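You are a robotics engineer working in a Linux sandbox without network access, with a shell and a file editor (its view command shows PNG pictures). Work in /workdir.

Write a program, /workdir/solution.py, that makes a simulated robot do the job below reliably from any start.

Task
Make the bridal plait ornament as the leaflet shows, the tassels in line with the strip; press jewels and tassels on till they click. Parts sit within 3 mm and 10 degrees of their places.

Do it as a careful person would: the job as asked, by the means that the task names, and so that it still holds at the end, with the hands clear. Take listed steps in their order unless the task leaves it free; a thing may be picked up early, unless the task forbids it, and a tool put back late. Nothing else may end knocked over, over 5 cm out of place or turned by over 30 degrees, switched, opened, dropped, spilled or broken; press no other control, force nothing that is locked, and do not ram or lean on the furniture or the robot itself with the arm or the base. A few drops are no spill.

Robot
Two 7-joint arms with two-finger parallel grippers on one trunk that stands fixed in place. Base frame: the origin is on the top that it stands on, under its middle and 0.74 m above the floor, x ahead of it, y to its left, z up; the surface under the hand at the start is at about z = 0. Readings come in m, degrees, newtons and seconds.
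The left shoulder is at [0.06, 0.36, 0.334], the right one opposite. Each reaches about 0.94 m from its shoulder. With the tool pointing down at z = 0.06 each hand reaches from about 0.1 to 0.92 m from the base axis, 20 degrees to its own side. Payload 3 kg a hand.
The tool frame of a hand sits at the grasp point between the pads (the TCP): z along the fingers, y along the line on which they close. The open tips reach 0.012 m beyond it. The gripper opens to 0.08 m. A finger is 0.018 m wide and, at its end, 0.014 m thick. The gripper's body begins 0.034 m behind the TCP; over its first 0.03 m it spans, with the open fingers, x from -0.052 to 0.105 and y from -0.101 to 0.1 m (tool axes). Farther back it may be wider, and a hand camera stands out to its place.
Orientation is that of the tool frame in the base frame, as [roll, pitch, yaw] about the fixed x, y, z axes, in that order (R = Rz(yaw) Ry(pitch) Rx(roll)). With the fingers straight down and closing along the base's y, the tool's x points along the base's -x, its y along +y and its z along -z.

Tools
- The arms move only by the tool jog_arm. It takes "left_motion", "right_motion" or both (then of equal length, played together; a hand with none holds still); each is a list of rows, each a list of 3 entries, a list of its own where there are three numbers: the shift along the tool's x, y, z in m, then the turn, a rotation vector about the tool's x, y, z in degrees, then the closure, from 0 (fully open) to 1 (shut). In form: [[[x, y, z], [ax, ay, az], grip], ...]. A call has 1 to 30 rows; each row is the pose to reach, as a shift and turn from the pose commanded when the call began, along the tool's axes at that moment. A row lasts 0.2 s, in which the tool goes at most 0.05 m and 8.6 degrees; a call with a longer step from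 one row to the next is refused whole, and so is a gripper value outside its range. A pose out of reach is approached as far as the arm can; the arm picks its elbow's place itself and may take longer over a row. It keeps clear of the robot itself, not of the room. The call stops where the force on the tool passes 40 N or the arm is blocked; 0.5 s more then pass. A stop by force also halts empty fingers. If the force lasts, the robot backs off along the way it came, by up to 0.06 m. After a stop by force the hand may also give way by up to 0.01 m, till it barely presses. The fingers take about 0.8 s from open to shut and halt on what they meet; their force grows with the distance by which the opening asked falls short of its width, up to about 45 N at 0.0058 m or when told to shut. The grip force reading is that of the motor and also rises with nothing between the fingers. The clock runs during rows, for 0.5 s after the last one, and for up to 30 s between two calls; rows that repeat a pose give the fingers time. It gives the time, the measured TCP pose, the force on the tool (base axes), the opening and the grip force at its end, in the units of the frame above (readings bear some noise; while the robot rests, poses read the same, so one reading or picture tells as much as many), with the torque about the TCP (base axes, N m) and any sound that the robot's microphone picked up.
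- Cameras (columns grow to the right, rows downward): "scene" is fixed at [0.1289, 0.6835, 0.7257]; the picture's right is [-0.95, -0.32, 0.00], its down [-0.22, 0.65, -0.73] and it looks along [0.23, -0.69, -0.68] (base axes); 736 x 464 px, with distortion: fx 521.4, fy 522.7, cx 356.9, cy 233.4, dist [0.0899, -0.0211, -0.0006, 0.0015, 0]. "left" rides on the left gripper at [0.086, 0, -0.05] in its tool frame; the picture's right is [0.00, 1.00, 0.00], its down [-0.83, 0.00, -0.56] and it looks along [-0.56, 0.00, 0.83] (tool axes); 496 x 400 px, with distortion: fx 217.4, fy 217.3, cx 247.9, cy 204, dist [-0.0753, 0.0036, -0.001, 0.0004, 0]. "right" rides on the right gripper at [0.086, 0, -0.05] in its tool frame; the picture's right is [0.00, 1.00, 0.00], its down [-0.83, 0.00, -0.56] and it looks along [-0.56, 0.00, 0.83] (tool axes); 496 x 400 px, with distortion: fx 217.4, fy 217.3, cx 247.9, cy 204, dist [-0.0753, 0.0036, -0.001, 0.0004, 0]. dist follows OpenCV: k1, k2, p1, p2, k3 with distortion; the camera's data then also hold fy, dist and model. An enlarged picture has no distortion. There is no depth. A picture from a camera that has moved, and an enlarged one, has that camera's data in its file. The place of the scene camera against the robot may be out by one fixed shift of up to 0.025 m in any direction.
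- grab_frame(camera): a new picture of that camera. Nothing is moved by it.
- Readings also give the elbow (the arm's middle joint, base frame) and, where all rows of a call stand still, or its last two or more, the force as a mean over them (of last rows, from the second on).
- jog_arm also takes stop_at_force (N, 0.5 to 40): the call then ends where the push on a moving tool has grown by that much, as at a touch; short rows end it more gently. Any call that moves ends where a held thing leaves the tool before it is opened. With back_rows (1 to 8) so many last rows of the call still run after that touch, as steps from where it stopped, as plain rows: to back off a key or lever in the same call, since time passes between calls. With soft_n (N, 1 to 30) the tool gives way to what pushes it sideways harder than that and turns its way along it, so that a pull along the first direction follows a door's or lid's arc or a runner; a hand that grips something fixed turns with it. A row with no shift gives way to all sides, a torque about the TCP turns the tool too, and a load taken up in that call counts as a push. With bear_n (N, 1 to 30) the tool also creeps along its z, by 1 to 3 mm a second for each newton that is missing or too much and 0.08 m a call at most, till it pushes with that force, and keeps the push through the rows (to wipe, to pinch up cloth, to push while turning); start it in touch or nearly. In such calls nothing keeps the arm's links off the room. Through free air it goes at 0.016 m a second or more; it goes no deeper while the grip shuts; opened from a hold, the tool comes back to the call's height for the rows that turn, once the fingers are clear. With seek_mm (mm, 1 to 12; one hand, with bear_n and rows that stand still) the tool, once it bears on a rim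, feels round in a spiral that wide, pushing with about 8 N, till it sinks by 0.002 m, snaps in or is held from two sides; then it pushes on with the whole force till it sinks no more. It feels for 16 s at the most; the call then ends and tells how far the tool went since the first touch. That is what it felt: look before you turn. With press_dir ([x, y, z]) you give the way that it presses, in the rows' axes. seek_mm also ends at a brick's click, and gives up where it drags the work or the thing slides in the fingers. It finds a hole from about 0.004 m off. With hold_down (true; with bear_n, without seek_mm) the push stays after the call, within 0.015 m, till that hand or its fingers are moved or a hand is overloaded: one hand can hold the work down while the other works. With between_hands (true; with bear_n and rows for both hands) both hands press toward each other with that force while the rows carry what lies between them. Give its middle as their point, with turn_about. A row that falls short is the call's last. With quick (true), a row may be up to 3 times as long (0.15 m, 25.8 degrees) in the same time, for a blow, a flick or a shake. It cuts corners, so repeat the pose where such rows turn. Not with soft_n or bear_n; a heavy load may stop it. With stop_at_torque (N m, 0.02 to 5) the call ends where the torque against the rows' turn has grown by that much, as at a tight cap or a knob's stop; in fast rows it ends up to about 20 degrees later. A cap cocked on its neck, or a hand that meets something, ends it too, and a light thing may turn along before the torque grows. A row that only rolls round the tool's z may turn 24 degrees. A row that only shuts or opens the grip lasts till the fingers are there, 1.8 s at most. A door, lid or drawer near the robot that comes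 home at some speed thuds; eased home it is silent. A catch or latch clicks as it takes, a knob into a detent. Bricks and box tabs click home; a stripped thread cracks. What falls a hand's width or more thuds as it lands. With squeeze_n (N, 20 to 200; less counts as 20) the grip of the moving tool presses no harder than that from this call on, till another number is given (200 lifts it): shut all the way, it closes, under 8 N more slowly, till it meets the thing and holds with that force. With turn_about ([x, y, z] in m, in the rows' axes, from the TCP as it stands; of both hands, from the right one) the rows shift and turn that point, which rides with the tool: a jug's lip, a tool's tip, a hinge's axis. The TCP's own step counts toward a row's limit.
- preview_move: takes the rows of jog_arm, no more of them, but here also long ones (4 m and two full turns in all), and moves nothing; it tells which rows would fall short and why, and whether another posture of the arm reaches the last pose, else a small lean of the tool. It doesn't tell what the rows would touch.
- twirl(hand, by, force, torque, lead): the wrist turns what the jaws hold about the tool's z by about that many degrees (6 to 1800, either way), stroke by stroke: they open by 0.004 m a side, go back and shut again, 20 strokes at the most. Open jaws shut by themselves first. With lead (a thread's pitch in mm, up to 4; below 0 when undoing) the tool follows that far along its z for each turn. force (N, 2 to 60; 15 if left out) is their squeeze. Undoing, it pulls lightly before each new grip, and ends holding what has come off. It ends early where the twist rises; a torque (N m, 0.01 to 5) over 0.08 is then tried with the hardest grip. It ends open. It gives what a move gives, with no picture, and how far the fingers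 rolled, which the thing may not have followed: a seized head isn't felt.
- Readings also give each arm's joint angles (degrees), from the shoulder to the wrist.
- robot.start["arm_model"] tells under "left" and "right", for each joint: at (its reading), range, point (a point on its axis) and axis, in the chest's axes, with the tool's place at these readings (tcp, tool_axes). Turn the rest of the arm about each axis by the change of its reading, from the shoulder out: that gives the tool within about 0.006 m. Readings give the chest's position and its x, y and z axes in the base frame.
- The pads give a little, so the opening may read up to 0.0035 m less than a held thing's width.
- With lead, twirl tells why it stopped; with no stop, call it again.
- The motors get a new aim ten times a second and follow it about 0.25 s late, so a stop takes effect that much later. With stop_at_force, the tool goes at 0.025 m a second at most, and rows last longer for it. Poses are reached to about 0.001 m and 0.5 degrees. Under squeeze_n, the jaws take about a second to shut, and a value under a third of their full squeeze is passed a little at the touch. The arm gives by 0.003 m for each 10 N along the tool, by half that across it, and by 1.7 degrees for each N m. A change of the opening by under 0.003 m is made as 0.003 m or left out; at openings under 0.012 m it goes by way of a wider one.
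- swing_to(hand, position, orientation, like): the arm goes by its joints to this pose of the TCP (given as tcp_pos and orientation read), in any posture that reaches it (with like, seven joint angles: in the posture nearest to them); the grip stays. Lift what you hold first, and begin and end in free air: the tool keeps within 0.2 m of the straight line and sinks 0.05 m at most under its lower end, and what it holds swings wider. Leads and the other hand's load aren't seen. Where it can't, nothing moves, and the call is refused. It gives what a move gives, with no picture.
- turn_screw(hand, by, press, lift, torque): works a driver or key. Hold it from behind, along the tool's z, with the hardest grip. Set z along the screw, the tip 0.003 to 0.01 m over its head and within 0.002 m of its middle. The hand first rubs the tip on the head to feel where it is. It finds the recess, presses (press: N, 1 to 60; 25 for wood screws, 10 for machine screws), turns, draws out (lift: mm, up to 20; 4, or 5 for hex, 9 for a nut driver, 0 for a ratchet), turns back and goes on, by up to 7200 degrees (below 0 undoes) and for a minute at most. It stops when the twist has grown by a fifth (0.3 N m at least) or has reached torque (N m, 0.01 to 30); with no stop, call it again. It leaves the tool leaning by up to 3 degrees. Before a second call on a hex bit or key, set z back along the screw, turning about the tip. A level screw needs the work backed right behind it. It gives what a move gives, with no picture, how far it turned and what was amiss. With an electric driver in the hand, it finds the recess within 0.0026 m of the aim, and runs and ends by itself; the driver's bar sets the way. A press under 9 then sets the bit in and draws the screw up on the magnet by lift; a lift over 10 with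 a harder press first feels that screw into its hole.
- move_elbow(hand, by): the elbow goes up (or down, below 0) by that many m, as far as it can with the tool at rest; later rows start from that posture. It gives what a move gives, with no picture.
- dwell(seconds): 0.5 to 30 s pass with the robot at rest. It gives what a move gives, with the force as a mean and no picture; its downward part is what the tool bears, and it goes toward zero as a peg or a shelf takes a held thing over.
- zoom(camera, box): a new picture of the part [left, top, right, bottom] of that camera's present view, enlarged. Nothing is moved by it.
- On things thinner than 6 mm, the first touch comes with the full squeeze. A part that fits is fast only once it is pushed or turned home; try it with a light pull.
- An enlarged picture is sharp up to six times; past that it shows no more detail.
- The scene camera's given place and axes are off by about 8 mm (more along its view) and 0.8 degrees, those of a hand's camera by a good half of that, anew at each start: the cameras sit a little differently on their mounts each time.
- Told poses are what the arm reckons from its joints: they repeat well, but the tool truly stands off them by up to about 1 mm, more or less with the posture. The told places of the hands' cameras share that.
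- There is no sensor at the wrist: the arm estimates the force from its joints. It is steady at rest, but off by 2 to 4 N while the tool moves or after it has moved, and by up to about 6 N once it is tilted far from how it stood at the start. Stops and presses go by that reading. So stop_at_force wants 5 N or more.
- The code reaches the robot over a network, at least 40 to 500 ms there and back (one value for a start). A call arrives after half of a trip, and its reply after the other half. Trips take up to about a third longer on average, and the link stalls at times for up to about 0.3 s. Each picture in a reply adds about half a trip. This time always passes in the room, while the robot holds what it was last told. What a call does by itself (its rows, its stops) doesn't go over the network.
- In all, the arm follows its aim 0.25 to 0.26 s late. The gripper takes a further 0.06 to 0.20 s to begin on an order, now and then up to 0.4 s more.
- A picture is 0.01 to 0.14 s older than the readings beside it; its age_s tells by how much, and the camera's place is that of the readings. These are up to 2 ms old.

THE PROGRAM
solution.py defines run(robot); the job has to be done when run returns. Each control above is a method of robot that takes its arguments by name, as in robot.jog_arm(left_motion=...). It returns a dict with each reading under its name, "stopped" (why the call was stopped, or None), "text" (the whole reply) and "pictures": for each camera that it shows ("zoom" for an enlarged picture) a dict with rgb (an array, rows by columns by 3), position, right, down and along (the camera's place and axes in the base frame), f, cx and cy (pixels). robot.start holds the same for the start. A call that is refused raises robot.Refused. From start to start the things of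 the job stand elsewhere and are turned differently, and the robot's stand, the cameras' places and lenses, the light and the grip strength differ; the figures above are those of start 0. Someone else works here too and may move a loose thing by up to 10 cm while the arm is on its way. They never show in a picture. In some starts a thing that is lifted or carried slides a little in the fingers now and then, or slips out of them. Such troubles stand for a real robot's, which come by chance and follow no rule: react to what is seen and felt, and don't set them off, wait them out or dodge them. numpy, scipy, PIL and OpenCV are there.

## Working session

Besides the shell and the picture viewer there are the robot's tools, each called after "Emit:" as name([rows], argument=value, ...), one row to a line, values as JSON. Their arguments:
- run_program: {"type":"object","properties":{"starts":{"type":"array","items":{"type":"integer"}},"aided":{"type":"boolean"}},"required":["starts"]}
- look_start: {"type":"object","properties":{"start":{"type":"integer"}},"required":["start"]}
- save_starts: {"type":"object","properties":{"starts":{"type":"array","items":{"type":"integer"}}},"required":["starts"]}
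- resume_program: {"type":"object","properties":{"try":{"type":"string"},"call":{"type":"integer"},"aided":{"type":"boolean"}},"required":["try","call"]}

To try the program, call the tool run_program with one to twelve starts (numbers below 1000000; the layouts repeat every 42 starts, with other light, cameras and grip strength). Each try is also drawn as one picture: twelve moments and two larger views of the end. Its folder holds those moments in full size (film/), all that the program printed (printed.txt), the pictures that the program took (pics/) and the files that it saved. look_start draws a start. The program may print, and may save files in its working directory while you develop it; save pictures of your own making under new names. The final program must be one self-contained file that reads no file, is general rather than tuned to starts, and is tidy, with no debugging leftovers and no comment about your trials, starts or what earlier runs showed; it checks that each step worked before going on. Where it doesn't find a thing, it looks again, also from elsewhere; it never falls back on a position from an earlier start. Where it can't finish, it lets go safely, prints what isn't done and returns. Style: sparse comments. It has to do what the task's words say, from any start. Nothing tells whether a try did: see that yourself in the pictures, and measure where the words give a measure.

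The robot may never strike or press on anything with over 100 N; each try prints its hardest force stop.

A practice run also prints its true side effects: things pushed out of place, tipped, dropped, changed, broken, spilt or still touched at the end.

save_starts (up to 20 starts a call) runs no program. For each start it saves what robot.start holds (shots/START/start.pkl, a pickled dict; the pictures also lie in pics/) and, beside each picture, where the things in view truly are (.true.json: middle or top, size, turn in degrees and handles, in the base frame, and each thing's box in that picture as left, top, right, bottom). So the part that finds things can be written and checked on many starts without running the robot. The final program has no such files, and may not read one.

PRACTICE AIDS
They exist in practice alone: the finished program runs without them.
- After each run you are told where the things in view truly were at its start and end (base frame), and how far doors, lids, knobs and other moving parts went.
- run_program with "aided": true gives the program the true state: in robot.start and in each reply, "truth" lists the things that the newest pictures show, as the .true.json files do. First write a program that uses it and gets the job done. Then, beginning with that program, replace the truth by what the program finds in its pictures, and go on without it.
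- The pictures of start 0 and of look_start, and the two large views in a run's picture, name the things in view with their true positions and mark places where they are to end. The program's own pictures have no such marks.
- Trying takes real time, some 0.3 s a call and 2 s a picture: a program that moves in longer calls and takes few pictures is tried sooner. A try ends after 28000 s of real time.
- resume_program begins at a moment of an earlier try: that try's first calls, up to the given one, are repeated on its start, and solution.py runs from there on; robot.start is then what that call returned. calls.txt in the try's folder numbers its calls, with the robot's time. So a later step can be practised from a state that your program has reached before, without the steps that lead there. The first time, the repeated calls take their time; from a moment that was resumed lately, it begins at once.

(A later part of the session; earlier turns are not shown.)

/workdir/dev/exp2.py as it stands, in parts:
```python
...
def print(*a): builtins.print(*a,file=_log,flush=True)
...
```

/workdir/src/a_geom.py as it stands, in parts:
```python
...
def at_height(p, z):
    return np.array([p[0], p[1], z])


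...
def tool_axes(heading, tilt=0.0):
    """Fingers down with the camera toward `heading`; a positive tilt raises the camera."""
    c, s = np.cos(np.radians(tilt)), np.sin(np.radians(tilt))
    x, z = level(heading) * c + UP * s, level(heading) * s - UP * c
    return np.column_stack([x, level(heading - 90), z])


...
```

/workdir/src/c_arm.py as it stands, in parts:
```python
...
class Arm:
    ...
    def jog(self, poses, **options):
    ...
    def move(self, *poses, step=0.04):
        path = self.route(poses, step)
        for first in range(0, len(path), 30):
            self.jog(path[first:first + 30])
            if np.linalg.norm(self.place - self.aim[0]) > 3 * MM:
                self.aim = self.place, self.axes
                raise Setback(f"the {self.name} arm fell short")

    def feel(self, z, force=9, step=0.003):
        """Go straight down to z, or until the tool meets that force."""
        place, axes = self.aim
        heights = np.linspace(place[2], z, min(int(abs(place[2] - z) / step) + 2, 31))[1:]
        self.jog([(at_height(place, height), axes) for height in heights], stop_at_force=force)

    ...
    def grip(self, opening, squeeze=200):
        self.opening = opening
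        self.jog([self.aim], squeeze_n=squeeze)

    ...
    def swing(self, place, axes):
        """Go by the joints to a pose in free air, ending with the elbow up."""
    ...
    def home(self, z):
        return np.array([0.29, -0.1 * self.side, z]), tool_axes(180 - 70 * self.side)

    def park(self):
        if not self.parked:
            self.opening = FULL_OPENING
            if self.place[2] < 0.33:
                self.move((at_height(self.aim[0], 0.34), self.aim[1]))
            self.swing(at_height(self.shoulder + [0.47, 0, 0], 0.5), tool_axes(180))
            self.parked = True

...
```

```bash
cd /workdir; cat src/d_room.py dev/trace.py dev/lib.py mk.sh
```

```text
# ---------------------------------------------------------------- what the hand must keep clear of

def lattice(x, y, z, step):
    sides = [np.linspace(a, b, int(np.ceil(abs(b - a) / step)) + 1) for a, b in (x, y, z)]
    return np.array(list(itertools.product(*sides))) * MM


HAND_BODY = np.vstack([
    *[lattice((x, x), (-102, 102), (-34, -34), 6) for x in (-20, 0, 20)],
    lattice((-24, 24), (-102, 102), (-100, -55), 24), lattice((-52, -28), (-25, 25), (-44.5, -44.5), 7),
    lattice((-52, -52), (-25, 25), (-90, -52), 8), lattice((74, 98), (-22, 22), (-52, -52), 12),
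    lattice((74, 106), (-22, 22), (-80, -62), 22), lattice((-65, 30), (-65, 65), (-140, -110), 35),
    lathe([(z, 48) for z in (-150, -200, -250, -290)], 12)])
FINGER = np.vstack([lattice((-9, 9), (0, thick), (z, z), 4.6)
                    for z, thick in ((12.4, 14), (8, 15), (3, 15), (-5, 16), (-15, 22), (-25, 27))])


def hand_points(opening):
    finger = FINGER + [0, opening / 2, 0]
    return np.vstack([HAND_BODY, finger, finger * [1, -1, 1]])


class Seat:
    """A place on the strip, and the part that has been fitted there."""

    def __init__(self, kind, colour, stud, z, pin_z, name, below=None):
        self.kind, self.colour, self.stud, self.z, self.pin_z = kind, colour, stud, z, pin_z
        self.name, self.below, self.part = name, below, None


class Room:
    """Heights over the table's grid, from the overviews, the strip's pose and the parts."""

    def __init__(self, arms):
        self.bases = np.array([arm.shoulder for arm in arms])
        wreaths = [Seat(kind, colour, (along, 0), STRIP_Z, SHOULDER_Z, f"{colour} wreath on stud {i}")
                   for i, (along, kind, colour, _) in enumerate(PATTERN, 1)]
        jewels = [Seat(JEWEL, colour, (along, 0), 0.0308, SHOULDER_Z, f"{colour} jewel on stud {i}", wreaths[i - 1])
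                  for i, (along, _, _, colour) in enumerate(PATTERN, 1)]
        tassels = [Seat(TASSEL, None, stud, 0.0205, COLLAR_Z, f"tassel {i}") for i, stud in enumerate(TASSEL_STUDS, 1)]
        self.seats, self.loose = wreaths + jewels + tassels, []
        self.origin = self.heading = None

    @property
    def fitted(self):
        return [seat.part for seat in self.seats if seat.part]

    def on_strip(self, along, across, z=0.0):
        return self.origin + (along * level(self.heading) + across * level(self.heading + 90)) * MM + z * UP

    def outline(self, *profile):
        return np.array([self.on_strip(along, side * half) for along, half in profile for side in (1, -1)])

    def map_surroundings(self, overviews):
        """The wall and the table's end, the leaning leaflet, the cloth and the robot's own feet."""
        board = fill(np.zeros(GRID, np.float32), self.outline((-275, 135), (400, 135)), 1) > 0
        middle = cells(self.origin)[1]
        left = np.arange(GRID[1]) > cells(np.mean([overview.eye for overview in overviews], 0))[1]
        pale, red, green = (np.where(left, *[getattr(overview.seen, name) for overview in overviews]) * ~board
                            for name in ("pale", "red", "green"))
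        self.tall = np.zeros(GRID, np.float32)
        beyond = pale[250:600].mean(0) > 0.6
        beyond[middle:] = np.maximum.accumulate(beyond[middle:])
        beyond[middle::-1] = np.maximum.accumulate(beyond[middle::-1])
        self.tall[:, beyond] = self.tall[-20:] = self.tall[:, :70] = 0.3
        pale[:cells(self.origin)[0] + 125] = pale[:, beyond] = 0
        for leaflet in blobs(morph(morph(pale, cv2.MORPH_CLOSE, 9), cv2.MORPH_OPEN, 25) > 0.6, 6000):
            behind = np.cumsum(np.maximum.accumulate(leaflet), 0)
            self.tall = np.maximum(self.tall, np.float32(np.minimum(behind * MM / 0.36, 0.27)))
        for cloth in blobs(morph(np.maximum(red, green), cv2.MORPH_CLOSE, 7) > 0.5, 3000):
            inside = cv2.distanceTransform(np.uint8(cloth), cv2.DIST_L2, 3)
            self.tall = np.maximum(self.tall, cloth * np.minimum(0.038 + 0.6 * MM * inside, 0.068))
        self.tall = morph(self.tall, cv2.MORPH_DILATE, 9)
        for centre, radius in [(base, 80) for base in self.bases] + [(np.array([-0.03, 0, 0]), 92)]:
            fill(self.tall, centre + lathe([(0, radius)], 32), 0.45)

    def refresh(self, without=None):
        self.ground = fill(np.zeros(GRID, np.float32), self.outline((-268, 130), (392, 130)), BOARD_Z)
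        for profile in ([(-195, 9), (-180, 27), (-156, 33), (142, 19)], [(142, 19), (149, 36), (164, 36), (197, 8)],
                        [(-210, 15), (-195, 15)], [(-135, 44), (-123, 44)], [(88, 33), (100, 33)]):
            fill(self.ground, self.outline(*profile), STRIP_Z)
        pegs = [self.on_strip(along, -95) for along in range(-93, 333, 85)]
        for peg in pegs:
            fill(self.ground, peg + lathe([(0, 8)]), PEG_Z)
        pieces = [peg + lathe([(27, 3)]) for peg in pegs]
        pieces += [self.on_strip(*seat.stud, seat.pin_z) + PIN.points for seat in self.seats]
        pieces += [piece for part in self.loose + self.fitted if part is not without for piece in part.pieces]
        relief = self.ground.copy()
        for piece in sorted(pieces, key=lambda piece: piece[:, 2].max()):
            fill(relief, piece, piece[:, 2].max())
        self.relief = np.maximum(morph(relief, cv2.MORPH_DILATE, 3), self.tall)

    def rise(self, points, place, axes):
        """How far the hand, given as its points, has to go up from this pose to clear everything."""
        points = points @ axes.T + place
        if np.linalg.norm(points[:len(HAND_BODY), None, :2] - self.bases[:, :2], axis=2).min() < 0.1:
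            return np.inf
        return (self.relief[cells(points)] - points[:, 2]).max() + 1.3 * MM

    def free_spots(self, radius):
        """Level places on the board or the table with nothing within the radius."""
        size = 2 * radius / MM
        high, low = morph(self.relief, cv2.MORPH_DILATE, size), morph(self.relief, cv2.MORPH_ERODE, size)
        return [spot(cell, low[cell]) for cell in itertools.product(range(230, 560, 10), range(400, 1200, 25))
                if high[cell] == low[cell] < STRIP_Z - MM]


# ---------------------------------------------------------------- choosing grasps

TILTS = (0, 15, -15, 30, -25, -33, 42, 52, 58)


class Plan(NamedTuple):
    """Take a part with the tool at `pick`; fit it, or set it down to take it anew, with the tool at `drop`."""
    cost: float
    arm: Arm
    handle: Handle
    opening: float
    pick: tuple
    drop: tuple = None
    fits: bool = False


def handle_headings(part, handle):
    across = part.axes[:, list(handle.across)]
    closing = np.linalg.svd(across[:2].T)[2][-1]
    for heading in bearing(closing) + 90 + np.arange(0, 360, 15):
        if np.abs(level(heading - 90) @ across).max() < (0.45 if part.kind.name == "wreath" else 0.25):
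            yield heading, np.abs(level(heading - 90) @ across).max()


def picks(room, arm, part):
    """All grasps of the part that the arm can make without touching anything else."""
    for handle in part.kind.handles:
        centre = part.place + part.axes @ handle.centre * MM
        top = centre[2] + abs(part.axes[2] @ handle.ridge) * MM
        opening = min((handle.width + 9) * MM, FULL_OPENING)
        points = hand_points(opening)
        for (heading, skew), tilt in itertools.product(handle_headings(part, handle), TILTS):
            axes = tool_axes(heading, tilt)
            cost = arm.strain(centre, axes) + abs(tilt) / 25 + 8 * skew + part.trouble[arm.name]
            for shift in (0, 3, -3) if cost < np.inf else ():
                place = centre - axes @ [shift, 0, handle.depth] * MM
                place[2] += max(room.rise(points, place, axes), 0)
                bite = (top - place[2] - (FINGER @ axes[2]).min()) / MM
                if bite > 2:
                    snug = max(room.rise(points, place + 3 * MM * level(a), axes) for a in (45, 135, 225, 315)) > MM
                    extra = abs(shift) / 3 + max(5 - bite, 0) + snug + arm.twist((place, axes)) / 150 * (not arm.parked)
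                    yield Plan(cost + extra, arm, handle, opening, (place, axes))
                    if not snug:
                        break


def fitting(room, plan, part, seat):
    """The plan completed by the tool's pose on the seat, if the part can be fitted from this grasp."""
    offset, held = relative((part.place, part.axes), plan.pick)
    tilt = np.degrees(np.arctan2(held[0, 2], -held[2, 2]))
    loose_fit = part.kind.name == "wreath"
    if not plan.handle.fits or abs(tilt) > (31 if loose_fit else 16) or (lean(part.axes) > 4 and not loose_fit):
        return None
    if part.kind is TASSEL:
        headings = [room.heading + 180 * (held[0, 0] < 0)]
    else:
        headings = room.heading + np.arange(0, 360, 15)
    options = []
    for heading in headings:
        axes = tool_axes(heading, tilt)
        place = room.on_strip(*seat.stud, seat.z) - axes @ offset
        short = max(room.rise(hand_points(plan.opening), place, axes), 0) if loose_fit else 0
        cost = max(plan.arm.strain(place, axes), plan.arm.strain(*beside(place, axes))) + abs(tilt) / 15
        cost += plan.arm.twist((place, axes), plan.pick) / 150 + 2 * abs(axes[:, 1] @ level(room.heading)) ** 3
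        if short < 7 * MM and cost < np.inf and room.rise(HAND_BODY, *beside(place, axes)) < 0:
            options.append(plan._replace(cost=plan.cost + cost, drop=(place + short * UP, axes), fits=True))
    return min(options, key=lambda option: option.cost, default=None)


def beside(point, axes):
    """The pose from which the hand camera looks nearly straight down on the point."""
    return at_height(point - 0.068 * level(heading_of(axes)), TRAVEL_Z), axes


def still_to_turn(kind, axes):
    """Cost of the regrasps that a part let go with these axes is likely to need."""
    settles = {"jewel": 40, "tassel": 24, "wreath": 60}[kind.name]
    return np.interp(lean(axes), [0, settles, settles + 8, 100, 125, 180], [0, 3, 12, 15, 28, 32])


def righting(plan, part):
    """The tool's tilts for setting the part down, each with its cost, the best first."""
    held = plan.pick[1].T @ part.axes
    return sorted((still_to_turn(part.kind, tool_axes(0, tilt) @ held) + abs(tilt) / 40, tilt) for tilt in TILTS)


def setting_down(room, plan, part, spots):
    """The plan completed by a free place where the part ends as near to upright as this grasp allows."""
    offset, held = relative((part.place, part.axes), plan.pick)
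    hand, load = hand_points(plan.opening), part.kind.shape.points @ held.T + offset
    options = []
    for cost, tilt in righting(plan, part)[:2]:
        for (spot_cost, place), heading in itertools.product(spots, range(0, 360, 30)):
            axes = tool_axes(heading, tilt)
            place = at_height(place - axes @ (offset + held @ part.kind.shape.middle),
                              place[2] - (load @ axes[2]).min() + 0.5 * MM)
            options.append((cost + spot_cost + plan.arm.strain(place, axes), place, axes))
    best = None
    for cost, place, axes in sorted(options, key=lambda option: option[0]):
        if cost == np.inf or best and plan.cost + cost > best.cost:
            break
        fall = max(room.rise(hand, place, axes), 0)
        cost += fall / (3 * MM) + plan.arm.twist((place, axes), plan.pick) / 150
        if lean(axes @ held) > 45:
            again = [tool_axes(heading_of(axes), tilt) for tilt in (52, -33)]
            cost += sum(min(plan.arm.strain(place, a), 4) + 4 * (room.rise(hand, place, a) > 4 * MM) for a in again)
        if fall < 10 * MM and not (best and plan.cost + cost > best.cost):
            best = plan._replace(cost=plan.cost + cost, drop=(place + fall * UP, axes))
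    return best


def ranked_spots(room, arms, part, seat):
    """Free places, each with the cost of fitting the part from there later."""
    def ease(arm, point):
        return min(arm.strain(point, tool_axes(bearing(arm.shoulder - point))), 6)

    stud, spots = room.on_strip(*seat.stud, seat.z), []
    for margin, penalty in ((0.03, 0), (0.012, 1.5)):
        spots += [(5 + penalty + 3 * apart(place, part.middle) + min(ease(a, place) + ease(a, stud) for a in arms), place)
                  for place in room.free_spots(part.kind.shape.radius + margin)]
    kept = []
    for cost, place in sorted(spots, key=lambda entry: entry[0]):
        if all(apart(place, other) > 0.045 for _, other in kept):
            kept.append((cost, place))
    return kept


def plans(room, arms, part, seat):
    """Ways to bring the part nearer to its seat, the cheapest first."""
    room.refresh(without=part)
    spots, queue, order = None, [], itertools.count()
    for arm in arms:
        for plan in picks(room, arm, part):
            plan = plan._replace(cost=plan.cost + 1.5 * arm.parked)
            if part.kind is seat.kind and part.colour == seat.colour:
                queue.append((plan.cost, next(order), plan._replace(fits=True)))
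            queue.append((plan.cost + 5 + righting(plan, part)[0][0], next(order), plan))
    heapq.heapify(queue)
    tried = 0
    while queue:
        plan = heapq.heappop(queue)[2]
        if plan.drop:
            yield plan
            continue
        if plan.fits:
            plan = fitting(room, plan, part, seat)
        else:
            spots = spots or ranked_spots(room, arms, part, seat)
            plan, tried = setting_down(room, plan, part, spots), tried + 1
        if plan:
            heapq.heappush(queue, (plan.cost - 0.1 * tried * (not plan.fits), next(order), plan))


import builtins,time,pickle,traceback
_log=open('log.txt','w'); np.set_printoptions(suppress=True,precision=1,linewidth=200)
_T={'t':[],'time':0,'n':0,'pic':None,'t0':time.time()}; _D=open('trace.pkl','wb')
def log(*a): builtins.print(f"{_T['n']:3d} {_T['time']:4.0f}",*a,file=_log,flush=True)
class _Rb:
    def __init__(s,r): s.r=r; s.start=r.start; s.Refused=r.Refused
    def __getattr__(s,k):
        f=getattr(s.r,k)
        def g(**kw):
            _T['n']+=1
            try: d=f(**kw)
            except s.Refused as e: log('  REFUSED',k,str(e)[:150]); raise
            _T['time']=d.get('time_s',_T['time'])
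            if k=='zoom':
                t=d.get('truth',[]); _T['t']=t['things'] if isinstance(t,dict) else t
                p=dict(d['pictures']['zoom']); p['rgb']=cv2.imencode('.png',p['rgb'])[1]; _T['pic']=p
                st=[f.name for f in traceback.extract_stack() if f.name in ('overlook','calibrate','inspect','decide','see_hold','find_pin','look_around','check_seat')]
                J=_T['job']; P=J.part; a=[a for a in J.arms if a.name==kw['camera']][0]
                pickle.dump(dict(n=_T['n'],tag=st[-1] if st else '',pic=p,mount=a.mount,tool=(a.place,a.axes),truth=_T['t'],arm=a.name,part=P and (P.kind.name,P.kind.shape.radius,P.place,P.axes),strip=(J.room.origin,J.room.heading)),_D); _D.flush()
            if k=='preview_move' and 'fall short' in d['text']: log('    preview',d['text'][:130].replace('\n',' '))
            if d.get('heard'): log('    heard',d['heard'])
            if d.get('stopped'): a=_T['job'].arm; log('    stop',d['stopped'].split(': ',1)[-1][:60],a and np.array(d[a.name+'_tcp_pos'])*1000,a and d[a.name+'_wrist_force'])
            return d
        return g
def _err(part,pose=None):
    mid=part.middle if pose is None else pose[0]+pose[1]@part.kind.shape.middle
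    T=[t for t in _T['t'] if part.kind.name in t['name']]
    if not T: return ''
    t=min(T,key=lambda t:np.linalg.norm(t['centre']-mid)); return f"| true-est {(t['centre']-mid)*1000} tilt {t['tilt']} yaw {t['yaw']}"
def _pose(p): return f"{p[0]*1000} h{heading_of(p[1])%360:.0f} t{np.degrees(np.arctan2(p[1][2,0],-p[1][2,2])):.0f}"
def _hold(h): return f"{h[0]*1000} pitch {np.degrees(np.arctan2(h[1][0,2],-h[1][2,2])):.1f} yaw {bearing(h[1][:,0]):.0f}"
def _wrap(name,before=None,after=None):
    f=getattr(Job,name)
    def g(s,*a,**k):
        if before: log(before(s,*a))
        r=f(s,*a,**k)
        if after: log(after(s,r,*a))
        return r
    setattr(Job,name,g)
_wrap('calibrate',None,lambda s,r:f"cal {s.arm.name} {s.arm.mount*[1e3,1e3,1e3,1,1,1]} {s.room.origin*1000} {s.room.heading:.2f}")
_stock=lambda s,r,*a:"stock "+' '.join(f"{p.kind.name[0]}{str(p.colour)[0]}({p.middle[0]*1000:.0f},{p.middle[1]*1000:.0f}){p.score:.2f}" for p in s.room.loose)
_wrap('take_stock',None,_stock); _wrap('look_around',None,_stock)
_wrap('fill',lambda s,seat:f"== {seat.name}  (real {time.time()-_T['t0']:.0f} cpu {time.process_time():.0f})")
_wrap('locate',None,lambda s,r,p,*a:f"  loc {s.arm.name[0]} {p.colour} {p.place*1000} lean {lean(p.axes):.0f} yaw {bearing(p.axes[:,0]):.0f} {_err(p)}")
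_wrap('take',lambda s,p,pl:f"  take {pl.cost:.1f} w{pl.handle.width} {_pose(pl.pick)} -> {'FIT' if pl.fits else 'RELAY'} {_pose(pl.drop)}",lambda s,r,*a:f"    width {s.arm.width*1000:.1f} held {_hold(s.held)} j{s.arm.joints.round()}")
_wrap('see_hold',None,lambda s,r,*a:f"    sees {_hold(r)} {getattr(s,'like',0):.2f} {_err(s.part,carried(s.held,(s.arm.place,s.arm.axes)))}")
_wrap('find_pin',None,lambda s,r,seat:f"    pin {r} origin {s.room.origin[:2]*1000}")
_wrap('release',lambda s:f"    release {_pose((s.arm.place,s.arm.axes))} j{s.arm.joints.round()}")
_wrap('recover',lambda s,e,*a:f"  SETBACK {type(e).__name__} {str(e)[:110]} {_err(s.part) if s.part else ''}")
def run(robot):
    _T['job']=j=Job(_Rb(robot))
    try: j.run()
    except Exception: log(traceback.format_exc()); print('CRASH')
    log('END',f"real {time.time()-_T['t0']:.0f} cpu {time.process_time():.0f}",[s.name for s in j.room.seats if not s.part])
import pickle,glob,time,sys
for _f in sorted(glob.glob('/workdir/src/[a-y]*.py')): exec(compile(open(_f).read(),_f,'exec'))
np.set_printoptions(suppress=True,precision=2,linewidth=200)
def datasets():
    for f in sorted(glob.glob('/workdir/runs/0*/data.pkl')): yield int(f.split('start')[1].split('/')[0]),pickle.load(open(f,'rb'))
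def sheet(ims,nc,name='/workdir/dev/t.png',sc=1):
    ims=[np.dstack([i]*3) if i.ndim==2 else i for i in ims]
    h=max(i.shape[0] for i in ims); w=max(i.shape[1] for i in ims)
    T=np.zeros(((len(ims)+nc-1)//nc*h,nc*w,3),np.uint8)
    for k,i in enumerate(ims): T[k//nc*h:k//nc*h+i.shape[0],k%nc*w:k%nc*w+i.shape[1]]=i
    cv2.imwrite(name,cv2.resize(T[:,:,::-1],None,fx=sc,fy=sc,interpolation=cv2.INTER_AREA if sc<1 else cv2.INTER_CUBIC))
def overlay(view,shape,p,A,crop=None):
    c,(u,v)=shape.draw(view,p,A); im=(255*(view.rgb/255.)**0.7).astype(np.uint8)
    L=cv2.warpAffine(c,np.float32([[1,0,u],[0,1,v]]),im.shape[1::-1],flags=cv2.INTER_NEAREST)
    e=(L!=np.roll(L,1,0))|(L!=np.roll(L,1,1)); im[e]=(255,0,255)
    if crop: 
        q=view.project(p); im=cv2.getRectSubPix(im,(crop,crop),(float(round(q[0]))+.5,float(round(q[1]))+.5))
    return im
def closeups(nm):
    M=pickle.load(open('/workdir/dev/mounts.pkl','rb')); out=[]
    for s,D in datasets():
        for t,arm,ps in D['parts']:
            if nm in t['name']: out.append((s,arm,t,[View(p,M[s,arm]) for p in ps],(s,arm) not in ((15,'right'),(25,'right'),(37,'right'),(31,'right'))))
    return out
def gam(im): return (255*(im/255.)**0.7).astype(np.uint8)
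#!/bin/bash
cd /workdir; cat src/a_geom.py src/b_vision.py src/bb_overview.py src/c_arm.py src/d_room.py src/e_job.py > solution.py
[ "$1" = t ] && cat dev/trace.py >> solution.py
python -m py_compile solution.py && wc -l solution.py
```

```bash
cd /workdir; ls runs/018_start0 | head; sed -n 1,70p runs/018_start0/log.txt | cut -c1-170; grep -n "== tassel 1" -A14 runs/018_start0/log.txt | cut -c1-200
```

```text
calls.txt
film
film.png
log.txt
pics
printed.txt
solution.py
trace.pkl
 53   50 cal left [ 4.6  1.1 11.4 -0.9  0.1 -0.1] [353.3  10.4   0. ] 90.04
 91   95 cal right [ 5.3 -4.   7.4 -0.6  0.3 -0. ] [352.6  10.1   0. ] 90.02
 91   95 stock ww(450,-83)1.24 wp(450,257)1.19 ww(450,86)1.14 wo(449,342)1.10 ww(449,3)1.04 tN(180,174)0.99 tN(233,75)0.99 tN(345,330)0.97 wo(450,171)0.95 jr(226,-258)0.9
 91   95 == orange wreath on stud 1  (real 86 cpu 9)
 96  105   loc r orange [447.5 172.   22. ] lean 0 yaw 2 | true-est [ 0.5  0.  -0. ] tilt 0 yaw 65.0
 97  105   take 0.3 w38 [447.5 172.   31. ] h315 t0 -> FIT [352.5 126.3  32.7] h285 t0
101  112     sees [9.9 0.6 3.7] pitch -5.6 yaw -55 0.76 | true-est [ 0.3 -0.2 -0. ] tilt 0 yaw 65.0
102  114     width 37.6 held [-0.1 -0.   8.9] pitch -0.0 yaw -47 j[ 48.  43.   7. 101.  -8.  37. -76.]
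105  117     pin 36.21944177180905 origin [352.4   9.7]
107  118     sees [ 39.1  -3.8 -15.2] pitch -20.0 yaw -122 0.54 | true-est [ 0.7 -0.  -0.1] tilt 0 yaw 35.0
108  121     release [352.3 125.5  32.4] h285 t0 j[ 57.  33.   2. 122.  -3.  25. -44.]
115  128   loc r orange [352.2 125.5  19. ] lean 0 yaw 2 | true-est [ 0.8  0.5 -0. ] tilt 0 yaw 34.0
115  128 == white wreath on stud 2  (real 119 cpu 11)
120  135   loc r white [448.3   2.   23. ] lean 9 yaw -5 | true-est [ 0.6 -0.  -1. ] tilt 0 yaw 34.0
123  138   loc r white [448.7   2.1  23.3] lean 11 yaw 6 | true-est [ 0.5 -0.1 -1.3] tilt 0 yaw 34.0
123  138   take 1.2 w38 [447.9   2.   31.9] h178 t0 -> FIT [352.6  80.7  34. ] h255 t9
127  144     sees [ 46.1   2.6 -25. ] pitch -1.7 yaw -121 0.69 | true-est [ 0.5 -0.2 -1.3] tilt 0 yaw 34.0
128  146     width 37.6 held [-0.9  0.   8.8] pitch 11.1 yaw 172 j[ 67.  30. -22. 129.  25.  25.  27.]
131  150     pin 32.70139114021313 origin [352.6   9.8]
133  152     sees [ 52.9  -0.  -34.2] pitch 22.8 yaw -106 0.20 | true-est [-0.2  0.  -1.1] tilt 9 yaw 111.0
134  155     release [353.   80.4  33.8] h255 t9 j[ 67.  31. -10. 124.   5.  34. -20.]
141  162   loc r white [352.6  78.9  19. ] lean 0 yaw -4 | true-est [ 0.4  0.1 -0. ] tilt 0 yaw 111.0
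141  162 == pink wreath on stud 3  (real 158 cpu 14)
146  167   loc r pink [447. 257.  22.] lean 0 yaw 2 | true-est [ 1. -0. -0.] tilt 0 yaw 3.0
149  170   loc r pink [447.4 257.2  22. ] lean 0 yaw 0 | true-est [ 0.6 -0.2 -0. ] tilt 0 yaw 3.0
149  170   take 0.4 w47 [447. 257.  31.] h225 t0 -> FIT [352.6  29.2  32.7] h255 t0
153  177     sees [ 48.3   4.4 -36.6] pitch 20.1 yaw -169 0.16 | true-est [ 0.6 -0.2 -0. ] tilt 0 yaw 3.0
154  179     width 46.7 held [-0.2 -0.   9.2] pitch 0.2 yaw -135 j[ 67.  54. -12.  79.  13.  48.   6.]
157  182     pin 36.64415182784765 origin [352.    9.1]
159  184     sees [ 61.5   4.8 -37.5] pitch -6.7 yaw 167 0.01 | true-est [ 0.3 -0.3 -1. ] tilt 0 yaw 33.0
160  187     release [352.   28.1  32.6] h255 t0 j[ 62.  26.  -7. 138.  11.  17. -30.]
167  193   loc r pink [352.1  28.4  19. ] lean 0 yaw -6 | true-est [ 0.9 -0.4 -0. ] tilt 0 yaw 33.0
167  193 == white wreath on stud 4  (real 193 cpu 16)
173  200   loc r white [447.8 -82.7  23.6] lean 8 yaw 12 | true-est [ 1.1 -0.3 -1.6] tilt 0 yaw -28.0
176  203   loc r white [448.3 -82.9  23.8] lean 11 yaw 15 | true-est [ 0.8 -0.2 -1.8] tilt 0 yaw -28.0
176  203   take 1.0 w47 [447.4 -82.7  32.6] h180 t0 -> FIT [352.3 -25.6  33.8] h255 t8
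180  210     sees [ 42.3   3.4 -23.5] pitch -6.6 yaw -172 0.77 | true-est [ 0.8  0.  -1.8] tilt 0 yaw -28.0
181  212     width 46.6 held [-0.6 -0.   8.8] pitch 10.9 yaw 165 j[ 50.  23. -12. 140.  15.  18.  25.]
184  215     pin 32.72696853428203 origin [352.4   9.4]
186  217     sees [ 47.4   0.3 -31.6] pitch 9.2 yaw -164 0.36 | true-est [ 0.4 -0.3 -2.3] tilt 8 yaw 47.0
187  220     release [352.8 -25.4  34.1] h255 t8 j[ 52.  22.  -2. 141.  -7.  24. -19.]
194  226   loc r white [352.7 -26.8  19. ] lean 0 yaw 5 | true-est [ 0.3 -0.2 -0. ] tilt 0 yaw 47.0
194  226 == orange wreath on stud 5  (real 229 cpu 18)
205  246   loc l orange [448.1 342.2  22. ] lean 0 yaw 1 | true-est [-0.1 -0.2 -0. ] tilt 0 yaw -59.0
206  246   take 0.4 w56 [448.1 342.2  31. ] h150 t0 -> FIT [352.5 -85.9  28. ] h90 t0
210  254   SETBACK Setback the grip on the wreath failed | true-est [-0.1 -0.2 -0. ] tilt 0 yaw -59.0
215  258   loc l orange [448.9 342.1  23.3] lean 6 yaw 2 | true-est [-0.2 -0.3 -1.3] tilt 0 yaw -59.0
216  258   take 0.9 w56 [448.5 342.2  32.3] h162 t0 -> FIT [352.6 -86.5  33.6] h105 t6
220  266     sees [ 39.1   3.7 -33.3] pitch 9.7 yaw 124 0.25 | true-est [-0.2 -0.1 -0.3] tilt 0 yaw -58.0
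221  268     width 55.3 held [-0.5  0.   8.8] pitch 6.0 yaw 160 j[ 23.  15. -15. 156.  23.  10. -32.]
225  278     pin 32.04553867078794 origin [353.    9.9]
227  280     sees [ 43.9   6.  -36.1] pitch 10.2 yaw 105 0.25 | true-est [-0.4  0.2 -0.5] tilt 6 yaw -115.0
228  282     release [353.4 -86.1  33.4] h105 t6 j[ 60.  31.  -2. 125.  -1.  30. -16.]
235  289   loc l orange [353. -85.  19.] lean 0 yaw -54 | true-est [-0. -0. -0.] tilt 0 yaw -115.0
235  289 == white wreath on stud 6  (real 294 cpu 20)
240  294   SETBACK Lost the wreath is not where it was | true-est [-2.5  1.  -0. ] tilt 0 yaw -90.0
246  297 stock tN(180,174)0.99 tN(233,75)0.99 tN(345,330)0.97 jr(226,-258)0.93 jr(357,-258)0.93 jg(313,-246)0.90 jr(255,206)0.89 jg(191,-36)0.87 jg(209,258)0.67 ww(448,87
251  305   loc l white [448.9  87.1  24.1] lean 8 yaw 0 | true-est [-0.  -0.3 -2.1] tilt 0 yaw -90.0
252  305   take 0.8 w56 [448.5  87.2  33. ] h167 t0 -> FIT [ 353.3 -150.2   33.9] h105 t8
256  314     sees [ 43.9   2.5 -27.3] pitch -12.1 yaw 157 0.21 | true-est [-0.  -0.3 -2.1] tilt 0 yaw -92.0
257  316     width 55.3 held [-0.2 -0.   8.8] pitch 8.3 yaw 166 j[ 46.  22. -10. 141.  11.  18.  14.]
260  320     pin 31.374250655991702 origin [353.2  10. ]
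262  322     sees [ 44.    4.8 -28.7] pitch -6.8 yaw 153 0.49 | true-est [-0.3  0.3 -2.1] tilt 8 yaw -154.0
263  324     release [ 353.6 -150.2   33.5] h105 t8 j[ 58.  38.   2. 110.  -5.  40. -11.]
270  331   loc l white [ 352.7 -148.8   21.5] lean 6 yaw -4 | true-est [ 0.2 -0.8 -2.5] tilt 0 yaw -153.0
273  334   loc l white [ 353.  -149.1   21.1] lean 8 yaw -2 | true-est [ 0.1 -0.8 -2.1] tilt 0 yaw -153.0
273  334   take 0.6 w56 [ 352.8 -148.5   32.7] h84 t0 -> FIT [ 353.2 -150.1   33.1] h90 t6
277  341     sees [4.9 0.  9.9] pitch -2.5 yaw 77 0.81 | true-est [-0.  -0.8 -2.1] tilt 0 yaw -153.0
278  343     width 55.1 held [-0.3  0.  11.6] pitch 8.0 yaw 86 j[ 53.  34.   6. 118.  -7.  29. -31.]
281  345     pin 32.27583462462025 origin [353.   10.3]
198:676  802 == tassel 1  (real 886 cpu 74)
199-687  822   loc r None [336.4 360.   12. ] lean 0 yaw -79 | true-est [ 0.2 -0.  -0.6] tilt 1 yaw 101.0
200-690  825   loc r None [336.4 360.1  12. ] lean 0 yaw -79 | true-est [ 0.2 -0.1 -0.6] tilt 1 yaw 101.0
201-690  825   take 5.4 w20 [344.6 318.8  29. ] h281 t0 -> RELAY [340.  285.6  29.5] h270 t0
202-694  831     sees [-40.5   0.1  16.3] pitch -0.8 yaw 0 0.88 | true-est [ 1.1 -0.2 -0.6] tilt 1 yaw 101.0
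203-695  833     width 18.9 held [-42.4   0.   17.3] pitch -0.0 yaw -0 j[ 62.  56.   6.  77.  -7.  48. -30.]
204-698  838     release [340.3 285.2  29.4] h270 t-0 j[ 62.  51.   5.  87.  -6.  42. -20.]
205-705  845   loc r None [340.2 327.2  12. ] lean 0 yaw -90 | true-est [ 0.8  0.3 -0.6] tilt 1 yaw 90.0
206-706  845   take 5.0 w20 [340.2 285.2  29. ] h270 t0 -> RELAY [340.  285.6  29.5] h270 t0
207-710  852     sees [-40.1   0.3  15.7] pitch -0.4 yaw -0 0.87 | true-est [ 0.6  0.3 -0.6] tilt 1 yaw 90.0
208-711  854     width 18.9 held [-41.6  -0.   17.1] pitch -0.2 yaw 0 j[ 62.  50.   5.  88.  -6.  43. -20.]
209-714  858     release [340.  285.9  29.8] h270 t-0 j[ 64.  51.   4.  87.  -4.  42. -21.]
210-721  865   loc r None [340.4 327.4  12. ] lean 0 yaw -91 | true-est [ 0.9  0.1 -0.6] tilt 1 yaw 89.0
211-722  865   take 5.0 w20 [339.9 285.5  29. ] h269 t0 -> RELAY [340.  285.6  29.5] h270 t0
212-726  871     sees [-40.2   0.4  16. ] pitch -0.4 yaw 0 0.87 | true-est [ 0.6  0.1 -0.6] tilt 1 yaw 89.0
```

View /workdir/runs/018_start0/film.png

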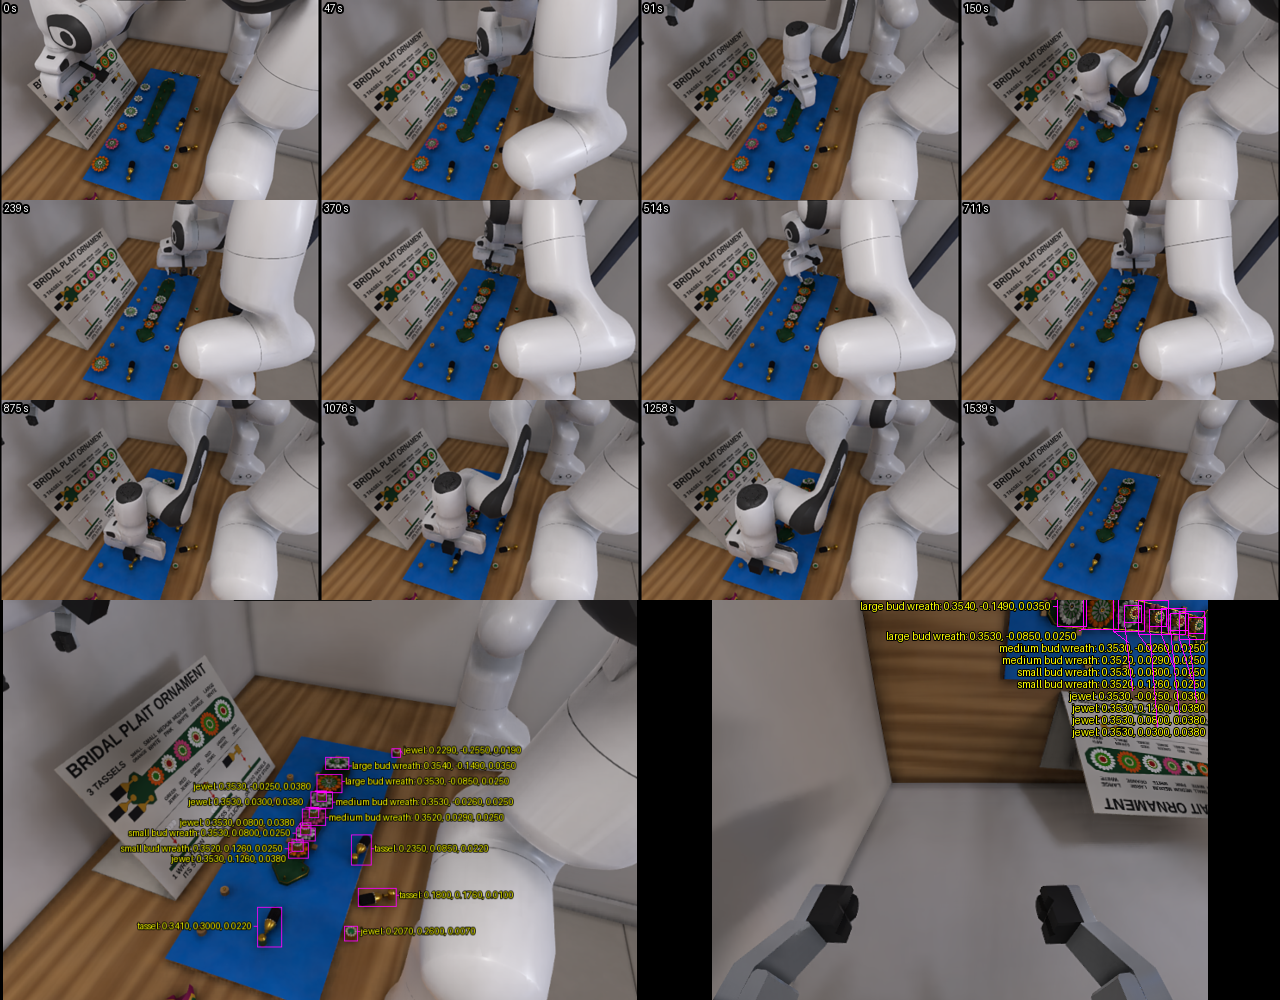

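```bash
cd /workdir; head -c 600 runs/018_start0/calls.txt; echo; sed -n '208,212p;219,221p;373,376p;383,387p;419,422p' runs/018_start0/calls.txt | cut -c1-400; cat runs/018_start0/printed.txt | cut -c1-600; ls runs/018_start0/pics | wc -l
```

```text
1 1.1 s jog_arm
2 2.6 s swing_to
3 3.7 s jog_arm
4 5.6 s swing_to
5 7.3 s swing_to
6 7.6 s zoom
7 8.0 s zoom
8 8.3 s zoom
9 8.7 s zoom
10 9.1 s zoom
11 9.4 s zoom
12 11.4 s swing_to
13 13.3 s swing_to
14 13.6 s zoom
15 14.0 s zoom
16 14.4 s zoom
17 14.8 s zoom
18 15.2 s zoom
19 15.5 s zoom
20 17.5 s swing_to
21 21.5 s swing_to
22 23.4 s jog_arm
23 23.7 s preview_move
24 27.0 s jog_arm
25 27.3 s zoom
26 27.7 s zoom
27 28.1 s zoom
28 28.5 s preview_move
29 31.7 s jog_arm
30 31.9 s zoom
31 32.3 s zoom
32 32.8 s zoom
33 33.2 s preview_move
34 35.5 s jog_arm
35 35.8 s zoom
36 36.2 s zoom
37 36.6 s 
208 250.9 s jog_arm
209 252.8 s jog_arm
210 254.1 s jog_arm
211 254.6 s preview_move
212 256.3 s jog_arm
219 266.3 s jog_arm
220 266.5 s zoom
221 268.3 s jog_arm
373 458.1 s jog_arm
374 460.0 s jog_arm
375 461.1 s jog_arm
376 461.6 s preview_move
383 469.6 s jog_arm
384 473.1 s jog_arm
385 473.3 s zoom
386 475.6 s jog_arm
387 475.8 s preview_move
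419 516.0 s jog_arm
420 517.9 s jog_arm
421 519.0 s jog_arm
422 519.7 s preview_move
Not done: white wreath on stud 6, green jewel on stud 5, red jewel on stud 6, tassel 1, tassel 2, tassel 3
716
```

```bash
cd /workdir; sed -n '97,102p;124,128p;216,221p' runs/018_start0/calls.txt | tr '\n' ';'; echo; cat dev/exp2.py | head -40; python - <<'E'
import json
d=json.load(open('shots/0/pics/000_scene.true.json')) if False else None
import glob
f=glob.glob('shots/0/pics/*scene*.true.json'); print(f)
d=json.load(open(f[0]))
d=d['things'] if isinstance(d,dict) else d
for t in d: print({k:v for k,v in t.items() if k!='box'})
E
```

```text
97 106.3 s preview_move;98 108.3 s jog_arm;99 110.2 s jog_arm;100 111.9 s jog_arm;101 112.1 s zoom;102 113.8 s jog_arm;124 140.7 s jog_arm;125 142.6 s jog_arm;126 144.3 s jog_arm;127 144.5 s zoom;128 146.4 s jog_arm;216 258.9 s preview_move;217 260.9 s jog_arm;218 262.9 s jog_arm;219 266.3 s jog_arm;220 266.5 s zoom;221 268.3 s jog_arm;

import builtins
_log=open('log.txt','w')
np.set_printoptions(suppress=True,precision=2)
def print(*a): builtins.print(*a,file=_log,flush=True)
def run(robot):
    arms=[Arm(robot,'left'),Arm(robot,'right')]
    for a in arms: a.park()
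    a.swing(np.array([0.36,-0.02,0.34]),tool_axes(230)); aim=[np.array([0.36,-0.02,0.34]),tool_axes(230)]
    def go(tag,p,R,step=0.04,**k):
        a.place,a.axes=aim; path=a.route([(np.array(p),R)],step)
        for i in range(0,len(path),30):
            a.place,a.axes=aim; a.jog(path[i:i+30],**k); aim[:]=path[i:i+30][-1]
        print(tag,(a.place-aim[0])*1000,Rotation.from_matrix(a.axes@aim[1].T).as_rotvec(degrees=True),a.joints.round(),a.reply['stopped'])
    for p,h in (([.35,.1,.08],180),([.35,.12,.08],90),([.3,.0,.08],0),([.25,.2,.08],200)):
        p=np.array(p); R=tool_axes(h)
        go('far',p,R); go(' same',p,R); go(' +.5x',p+[.0005,0,0],R); go(' +1y',p+[.0005,0.001,0],R); go(' -5z',p-.005*UP,R,0.003); go(' -20z slow',p-.02*UP,R,0.003,stop_at_force=9); go(' -30z slow',p-.03*UP,R,0.003,stop_at_force=9)
        if h in (90,0):
            a.read(robot.move_elbow(hand='right',by=0.2)); print('elbow',(a.place-aim[0])*1000,a.joints,a.reply['time_s'],a.reply['text'].split('chest axes')[1][55:])
            go(' same',*aim)
    import time; t=time.time(); x=np.random.rand(500,500)
    for i in range(100): cv2.GaussianBlur(x,(0,0),3)
    print(time.time()-t)
['shots/0/pics/000_scene.true.json']
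{'name': 'large bud wreath', 'centre': [0.448, 0.087, 0.028], 'size': [0.057, 0.057, 0.012], 'yaw': -90.0, 'tilt': 0, 'foot_top_z': [0.022, 0.034]}
{'name': 'large bud wreath', 'centre': [0.448, 0.342, 0.028], 'size': [0.057, 0.057, 0.012], 'yaw': -59.0, 'tilt': 0, 'foot_top_z': [0.022, 0.034]}
{'name': 'medium bud wreath', 'centre': [0.448, -0.083, 0.028], 'size': [0.048, 0.048, 0.012], 'yaw': -28.0, 'tilt': 0, 'foot_top_z': [0.022, 0.034]}
{'name': 'medium bud wreath', 'centre': [0.448, 0.257, 0.028], 'size': [0.048, 0.048, 0.012], 'yaw': 3.0, 'tilt': 0, 'foot_top_z': [0.022, 0.034]}
{'name': 'small bud wreath', 'centre': [0.448, 0.002, 0.028], 'size': [0.039, 0.039, 0.012], 'yaw': 34.0, 'tilt': 0, 'foot_top_z': [0.022, 0.034]}
{'name': 'small bud wreath', 'centre': [0.448, 0.172, 0.028], 'size': [0.039, 0.039, 0.012], 'yaw': 65.0, 'tilt': 0, 'foot_top_z': [0.022, 0.034]}
{'name': 'jewel', 'centre': [0.355, -0.256, 0.019], 'size': [0.021, 0.021, 0.015], 'yaw': -62.0, 'tilt': 0, 'foot_top_z': [0.012, 0.027]}
{'name': 'jewel', 'centre': [0.207, 0.26, 0.007], 'size': [0.021, 0.021, 0.015], 'yaw': -75.0, 'tilt': 0, 'foot_top_z': [0.0, 0.015]}
{'name': 'jewel', 'centre': [0.229, -0.255, 0.019], 'size': [0.021, 0.021, 0.015], 'yaw': -13.0, 'tilt': 0, 'foot_top_z': [0.012, 0.027]}
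{'name': 'jewel', 'centre': [0.191, -0.032, 0.007], 'size': [0.021, 0.021, 0.015], 'yaw': 76.0, 'tilt': 0, 'foot_top_z': [0.0, 0.015]}
{'name': 'jewel', 'centre': [0.254, 0.207, 0.019], 'size': [0.021, 0.021, 0.015], 'yaw': -42.0, 'tilt': 0, 'foot_top_z': [0.012, 0.027]}
{'name': 'jewel', 'centre': [0.312, -0.245, 0.019], 'size': [0.021, 0.021, 0.015], 'yaw': -130.0, 'tilt': 0, 'foot_top_z': [0.012, 0.027]}
{'name': 'tassel', 'centre': [0.18, 0.176, 0.01], 'size': [0.069, 0.02, 0.021], 'yaw': -147.0, 'tilt': 1, 'foot_top_z': [-0.001, 0.021]}
{'name': 'tassel', 'centre': [0.342, 0.333, 0.022], 'size': [0.069, 0.02, 0.021], 'yaw': 101.0, 'tilt': 1, 'foot_top_z': [0.011, 0.033]}
{'name': 'tassel', 'centre': [0.235, 0.085, 0.022], 'size': [0.069, 0.02, 0.021], 'yaw': 80.0, 'tilt': 1, 'foot_top_z': [0.011, 0.033]}
{'name': 'plait ornament leaflet', 'centre': [0.613, 0.08, 0.133], 'size': [0.42, 0.193, 0.265], 'yaw': -94.0, 'tilt': 0, 'foot_top_z': [0.0, 0.265]}
```

```bash
cd /workdir; cat > dev/exp3.py <<'E'

import builtins
_log=open('log.txt','w')
np.set_printoptions(suppress=True,precision=2)
def print(*a): builtins.print(*a,file=_log,flush=True)
def run(robot):
    arms=[Arm(robot,'left'),Arm(robot,'right')]
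    for a in arms: a.park()
    T=[0]
    def g(o,sq):
        a.opening=o; t=a.reply['time_s']
        if sq: a.jog([a.aim],squeeze_n=sq)
        else: a.jog([a.aim])
        print(f"   grip {o} sq {sq}: {a.reply['time_s']-t:.1f}s w {a.width*1000:.1f} F {a.reply[a.name+'_grip_force']}",a.reply.get('heard'),a.reply['text'].split('chest axes')[1][55:].strip())
    def at(y,h,o):
        a.opening=o; a.move((at_height(a.aim[0],0.08),a.aim[1]),(np.array([0.448,y,0.08]),tool_axes(h))); a.move((np.array([0.448,y,0.05]),tool_axes(h))); a.feel(0.031); print('at',y,h,a.place*1000)
    a=arms[1]; a.swing(*a.home(0.34)); a.move(a.home(0.14))
    at(0.087,180,0.065)
    for h in (180,185,190,175,170,180):
        a.move((a.aim[0],tool_axes(h))); g(0,20); g(0,None); g(0.065,None)
    at(0.002,180,0.047)
    for i in range(2): g(0,200); g(0.047,None)
    at(-0.083,180,0.056)
    for i in range(6): g(0,20); g(0.056,200)
    at(0.257,180,0.056)
    for o in (0.046,0.045,0.044): g(o,200); g(o,None); g(0.056,200)
    a.move((at_height(a.aim[0],0.08),a.aim[1])); a.grip(0.02)
    a.move((np.array([0.448,0.172,0.08]),tool_axes(180))); a.move((np.array([0.448,0.172,0.05]),tool_axes(180))); a.feel(0.031,15,0.001); print('press',a.place*1000,a.reply['right_wrist_force'],a.reply['stopped'])
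    a.move((at_height(a.aim[0],0.1),a.aim[1]))
E
cat src/a_geom.py src/c_arm.py dev/exp3.py > solution.py
```

```text
(no output)
```

Emit:
run_program(starts=[0], aided=true)

```text
start 0: the program ran to its end; ended at 116 s after 73 calls; force stops 0; side effects: none; picture: runs/019_start0/film.png
truly, at the start (base frame, m): large bud wreath middle [0.448, 0.087, 0.028], turned -90.0 degrees; large bud wreath middle [0.448, 0.342, 0.028], turned -59.0 degrees; medium bud wreath middle [0.448, -0.083, 0.028], turned -28.0 degrees; medium bud wreath middle [0.448, 0.257, 0.028], turned 3.0 degrees; small bud wreath middle [0.448, 0.002, 0.028], turned 34.0 degrees; small bud wreath middle [0.448, 0.172, 0.028], turned 65.0 degrees; jewel middle [0.355, -0.256, 0.019], turned -62.0 degrees; jewel middle [0.207, 0.26, 0.007], turned -75.0 degrees; jewel middle [0.229, -0.255, 0.019], turned -13.0 degrees; jewel middle [0.191, -0.032, 0.007], turned 76.0 degrees; jewel middle [0.254, 0.207, 0.019], turned -42.0 degrees; jewel middle [0.312, -0.245, 0.019], turned -130.0 degrees; tassel middle [0.18, 0.176, 0.01], turned -147.0 degrees; tassel middle [0.342, 0.333, 0.022], turned 101.0 degrees; tassel middle [0.235, 0.085, 0.022], turned 80.0 degrees; plait ornament leaflet middle [0.613, 0.08, 0.133], turned -94.0 degrees
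truly, at the end (base frame, m): large bud wreath middle [0.448, 0.087, 0.028], turned -90.0 degrees; large bud wreath middle [0.448, 0.342, 0.028], turned -59.0 degrees; medium bud wreath middle [0.448, -0.083, 0.028], turned -28.0 degrees; medium bud wreath middle [0.448, 0.257, 0.028], turned 3.0 degrees; small bud wreath middle [0.448, 0.002, 0.028], turned 34.0 degrees; small bud wreath middle [0.448, 0.172, 0.028], turned 65.0 degrees; jewel middle [0.355, -0.256, 0.019], turned -62.0 degrees; jewel middle [0.207, 0.26, 0.007], turned -75.0 degrees; jewel middle [0.229, -0.255, 0.019], turned -13.0 degrees; jewel middle [0.191, -0.032, 0.007], turned 76.0 degrees; jewel middle [0.254, 0.207, 0.019], turned -42.0 degrees; jewel middle [0.312, -0.245, 0.019], turned -130.0 degrees; tassel middle [0.18, 0.176, 0.01], turned -147.0 degrees; tassel middle [0.342, 0.333, 0.022], turned 101.0 degrees; tassel middle [0.235, 0.085, 0.022], turned 80.0 degrees; plait board middle [0.353, 0.072, 0.013], turned -90.0 degrees
```

```bash
cd /workdir; cat runs/019*/log.txt | cut -c1-250
```

```text
at 0.087 180 [447.8  87.4  31.5]
   grip 0 sq 20: 3.8s w 52.9 F 22.0 None 
   grip 0 sq None: 0.9s w 53.9 F 20.7 None 
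   grip 0.065 sq None: 1.2s w 64.9 F 0.0 None 
   grip 0 sq 20: 3.6s w 53.0 F 21.7 None 
   grip 0 sq None: 1.0s w 53.4 F 23.3 None 
   grip 0.065 sq None: 1.1s w 65.5 F 0.2 None 
   grip 0 sq 20: 3.6s w 52.7 F 21.6 None 
   grip 0 sq None: 0.9s w 53.0 F 23.1 None 
   grip 0.065 sq None: 1.2s w 65.1 F 0.0 None 
   grip 0 sq 20: 1.6s w 46.6 F 5.1 None 
   grip 0 sq None: 0.9s w 41.8 F 31.2 None 
   grip 0.065 sq None: 1.1s w 64.6 F 0.0 None 
   grip 0 sq 20: 3.4s w 52.9 F 22.2 None 
   grip 0 sq None: 0.9s w 53.0 F 23.3 None 
   grip 0.065 sq None: 1.4s w 65.1 F 0.0 None 
   grip 0 sq 20: 3.7s w 53.4 F 20.2 None 
   grip 0 sq None: 0.9s w 53.9 F 22.5 None 
   grip 0.065 sq None: 1.1s w 64.9 F 0.1 None 
at 0.002 180 [448.2   1.8  31.5]
   grip 0 sq 200: 1.7s w 36.9 F 44.2 None 
   grip 0.047 sq None: 1.1s w 46.9 F 0.0 None 
   grip 0 sq 200: 1.7s w 36.7 F 44.8 None 
   grip 0.047 sq None: 1.2s w 46.7 F 0.0 None 
at -0.083 180 [447.8 -83.2  31.2]
   grip 0 sq 20: 1.6s w 46.4 F 17.1 None 
   grip 0.056 sq 200: 1.1s w 56.4 F 0.0 None 
   grip 0 sq 20: 1.7s w 46.6 F 17.7 None 
   grip 0.056 sq 200: 1.1s w 56.4 F 0.2 None 
   grip 0 sq 20: 1.8s w 46.6 F 16.9 None 
   grip 0.056 sq 200: 1.1s w 56.4 F 0.0 None 
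   grip 0 sq 20: 1.7s w 46.6 F 16.8 None 
   grip 0.056 sq 200: 1.1s w 56.4 F 0.0 None 
   grip 0 sq 20: 1.6s w 46.6 F 17.6 None 
   grip 0.056 sq 200: 1.3s w 56.4 F 0.1 None 
   grip 0 sq 20: 1.5s w 46.6 F 17.0 None 
   grip 0.056 sq 200: 1.2s w 56.4 F 0.1 None 
at 0.257 180 [447.7 257.   30.9]
   grip 0.046 sq 200: 1.5s w 46.9 F 17.2 None 
   grip 0.046 sq None: 0.9s w 46.9 F 17.6 None 
   grip 0.056 sq 200: 1.7s w 55.9 F 0.0 None 
   grip 0.045 sq 200: 1.3s w 46.9 F 16.1 None 
   grip 0.045 sq None: 1.0s w 46.9 F 16.6 None 
   grip 0.056 sq 200: 1.6s w 55.9 F 0.1 None 
   grip 0.044 sq 200: 1.1s w 46.7 F 20.2 None 
   grip 0.044 sq None: 1.0s w 46.7 F 20.7 None 
   grip 0.056 sq 200: 1.6s w 55.8 F 0.0 None 
press [448.3 172.3  44.9] [0.1, -0.6, 0.4] stopped in row 14 (right hand): the force on the tool changed by as much as was asked; the commanded pose now lies on the row's line, as far along as the tool got
```

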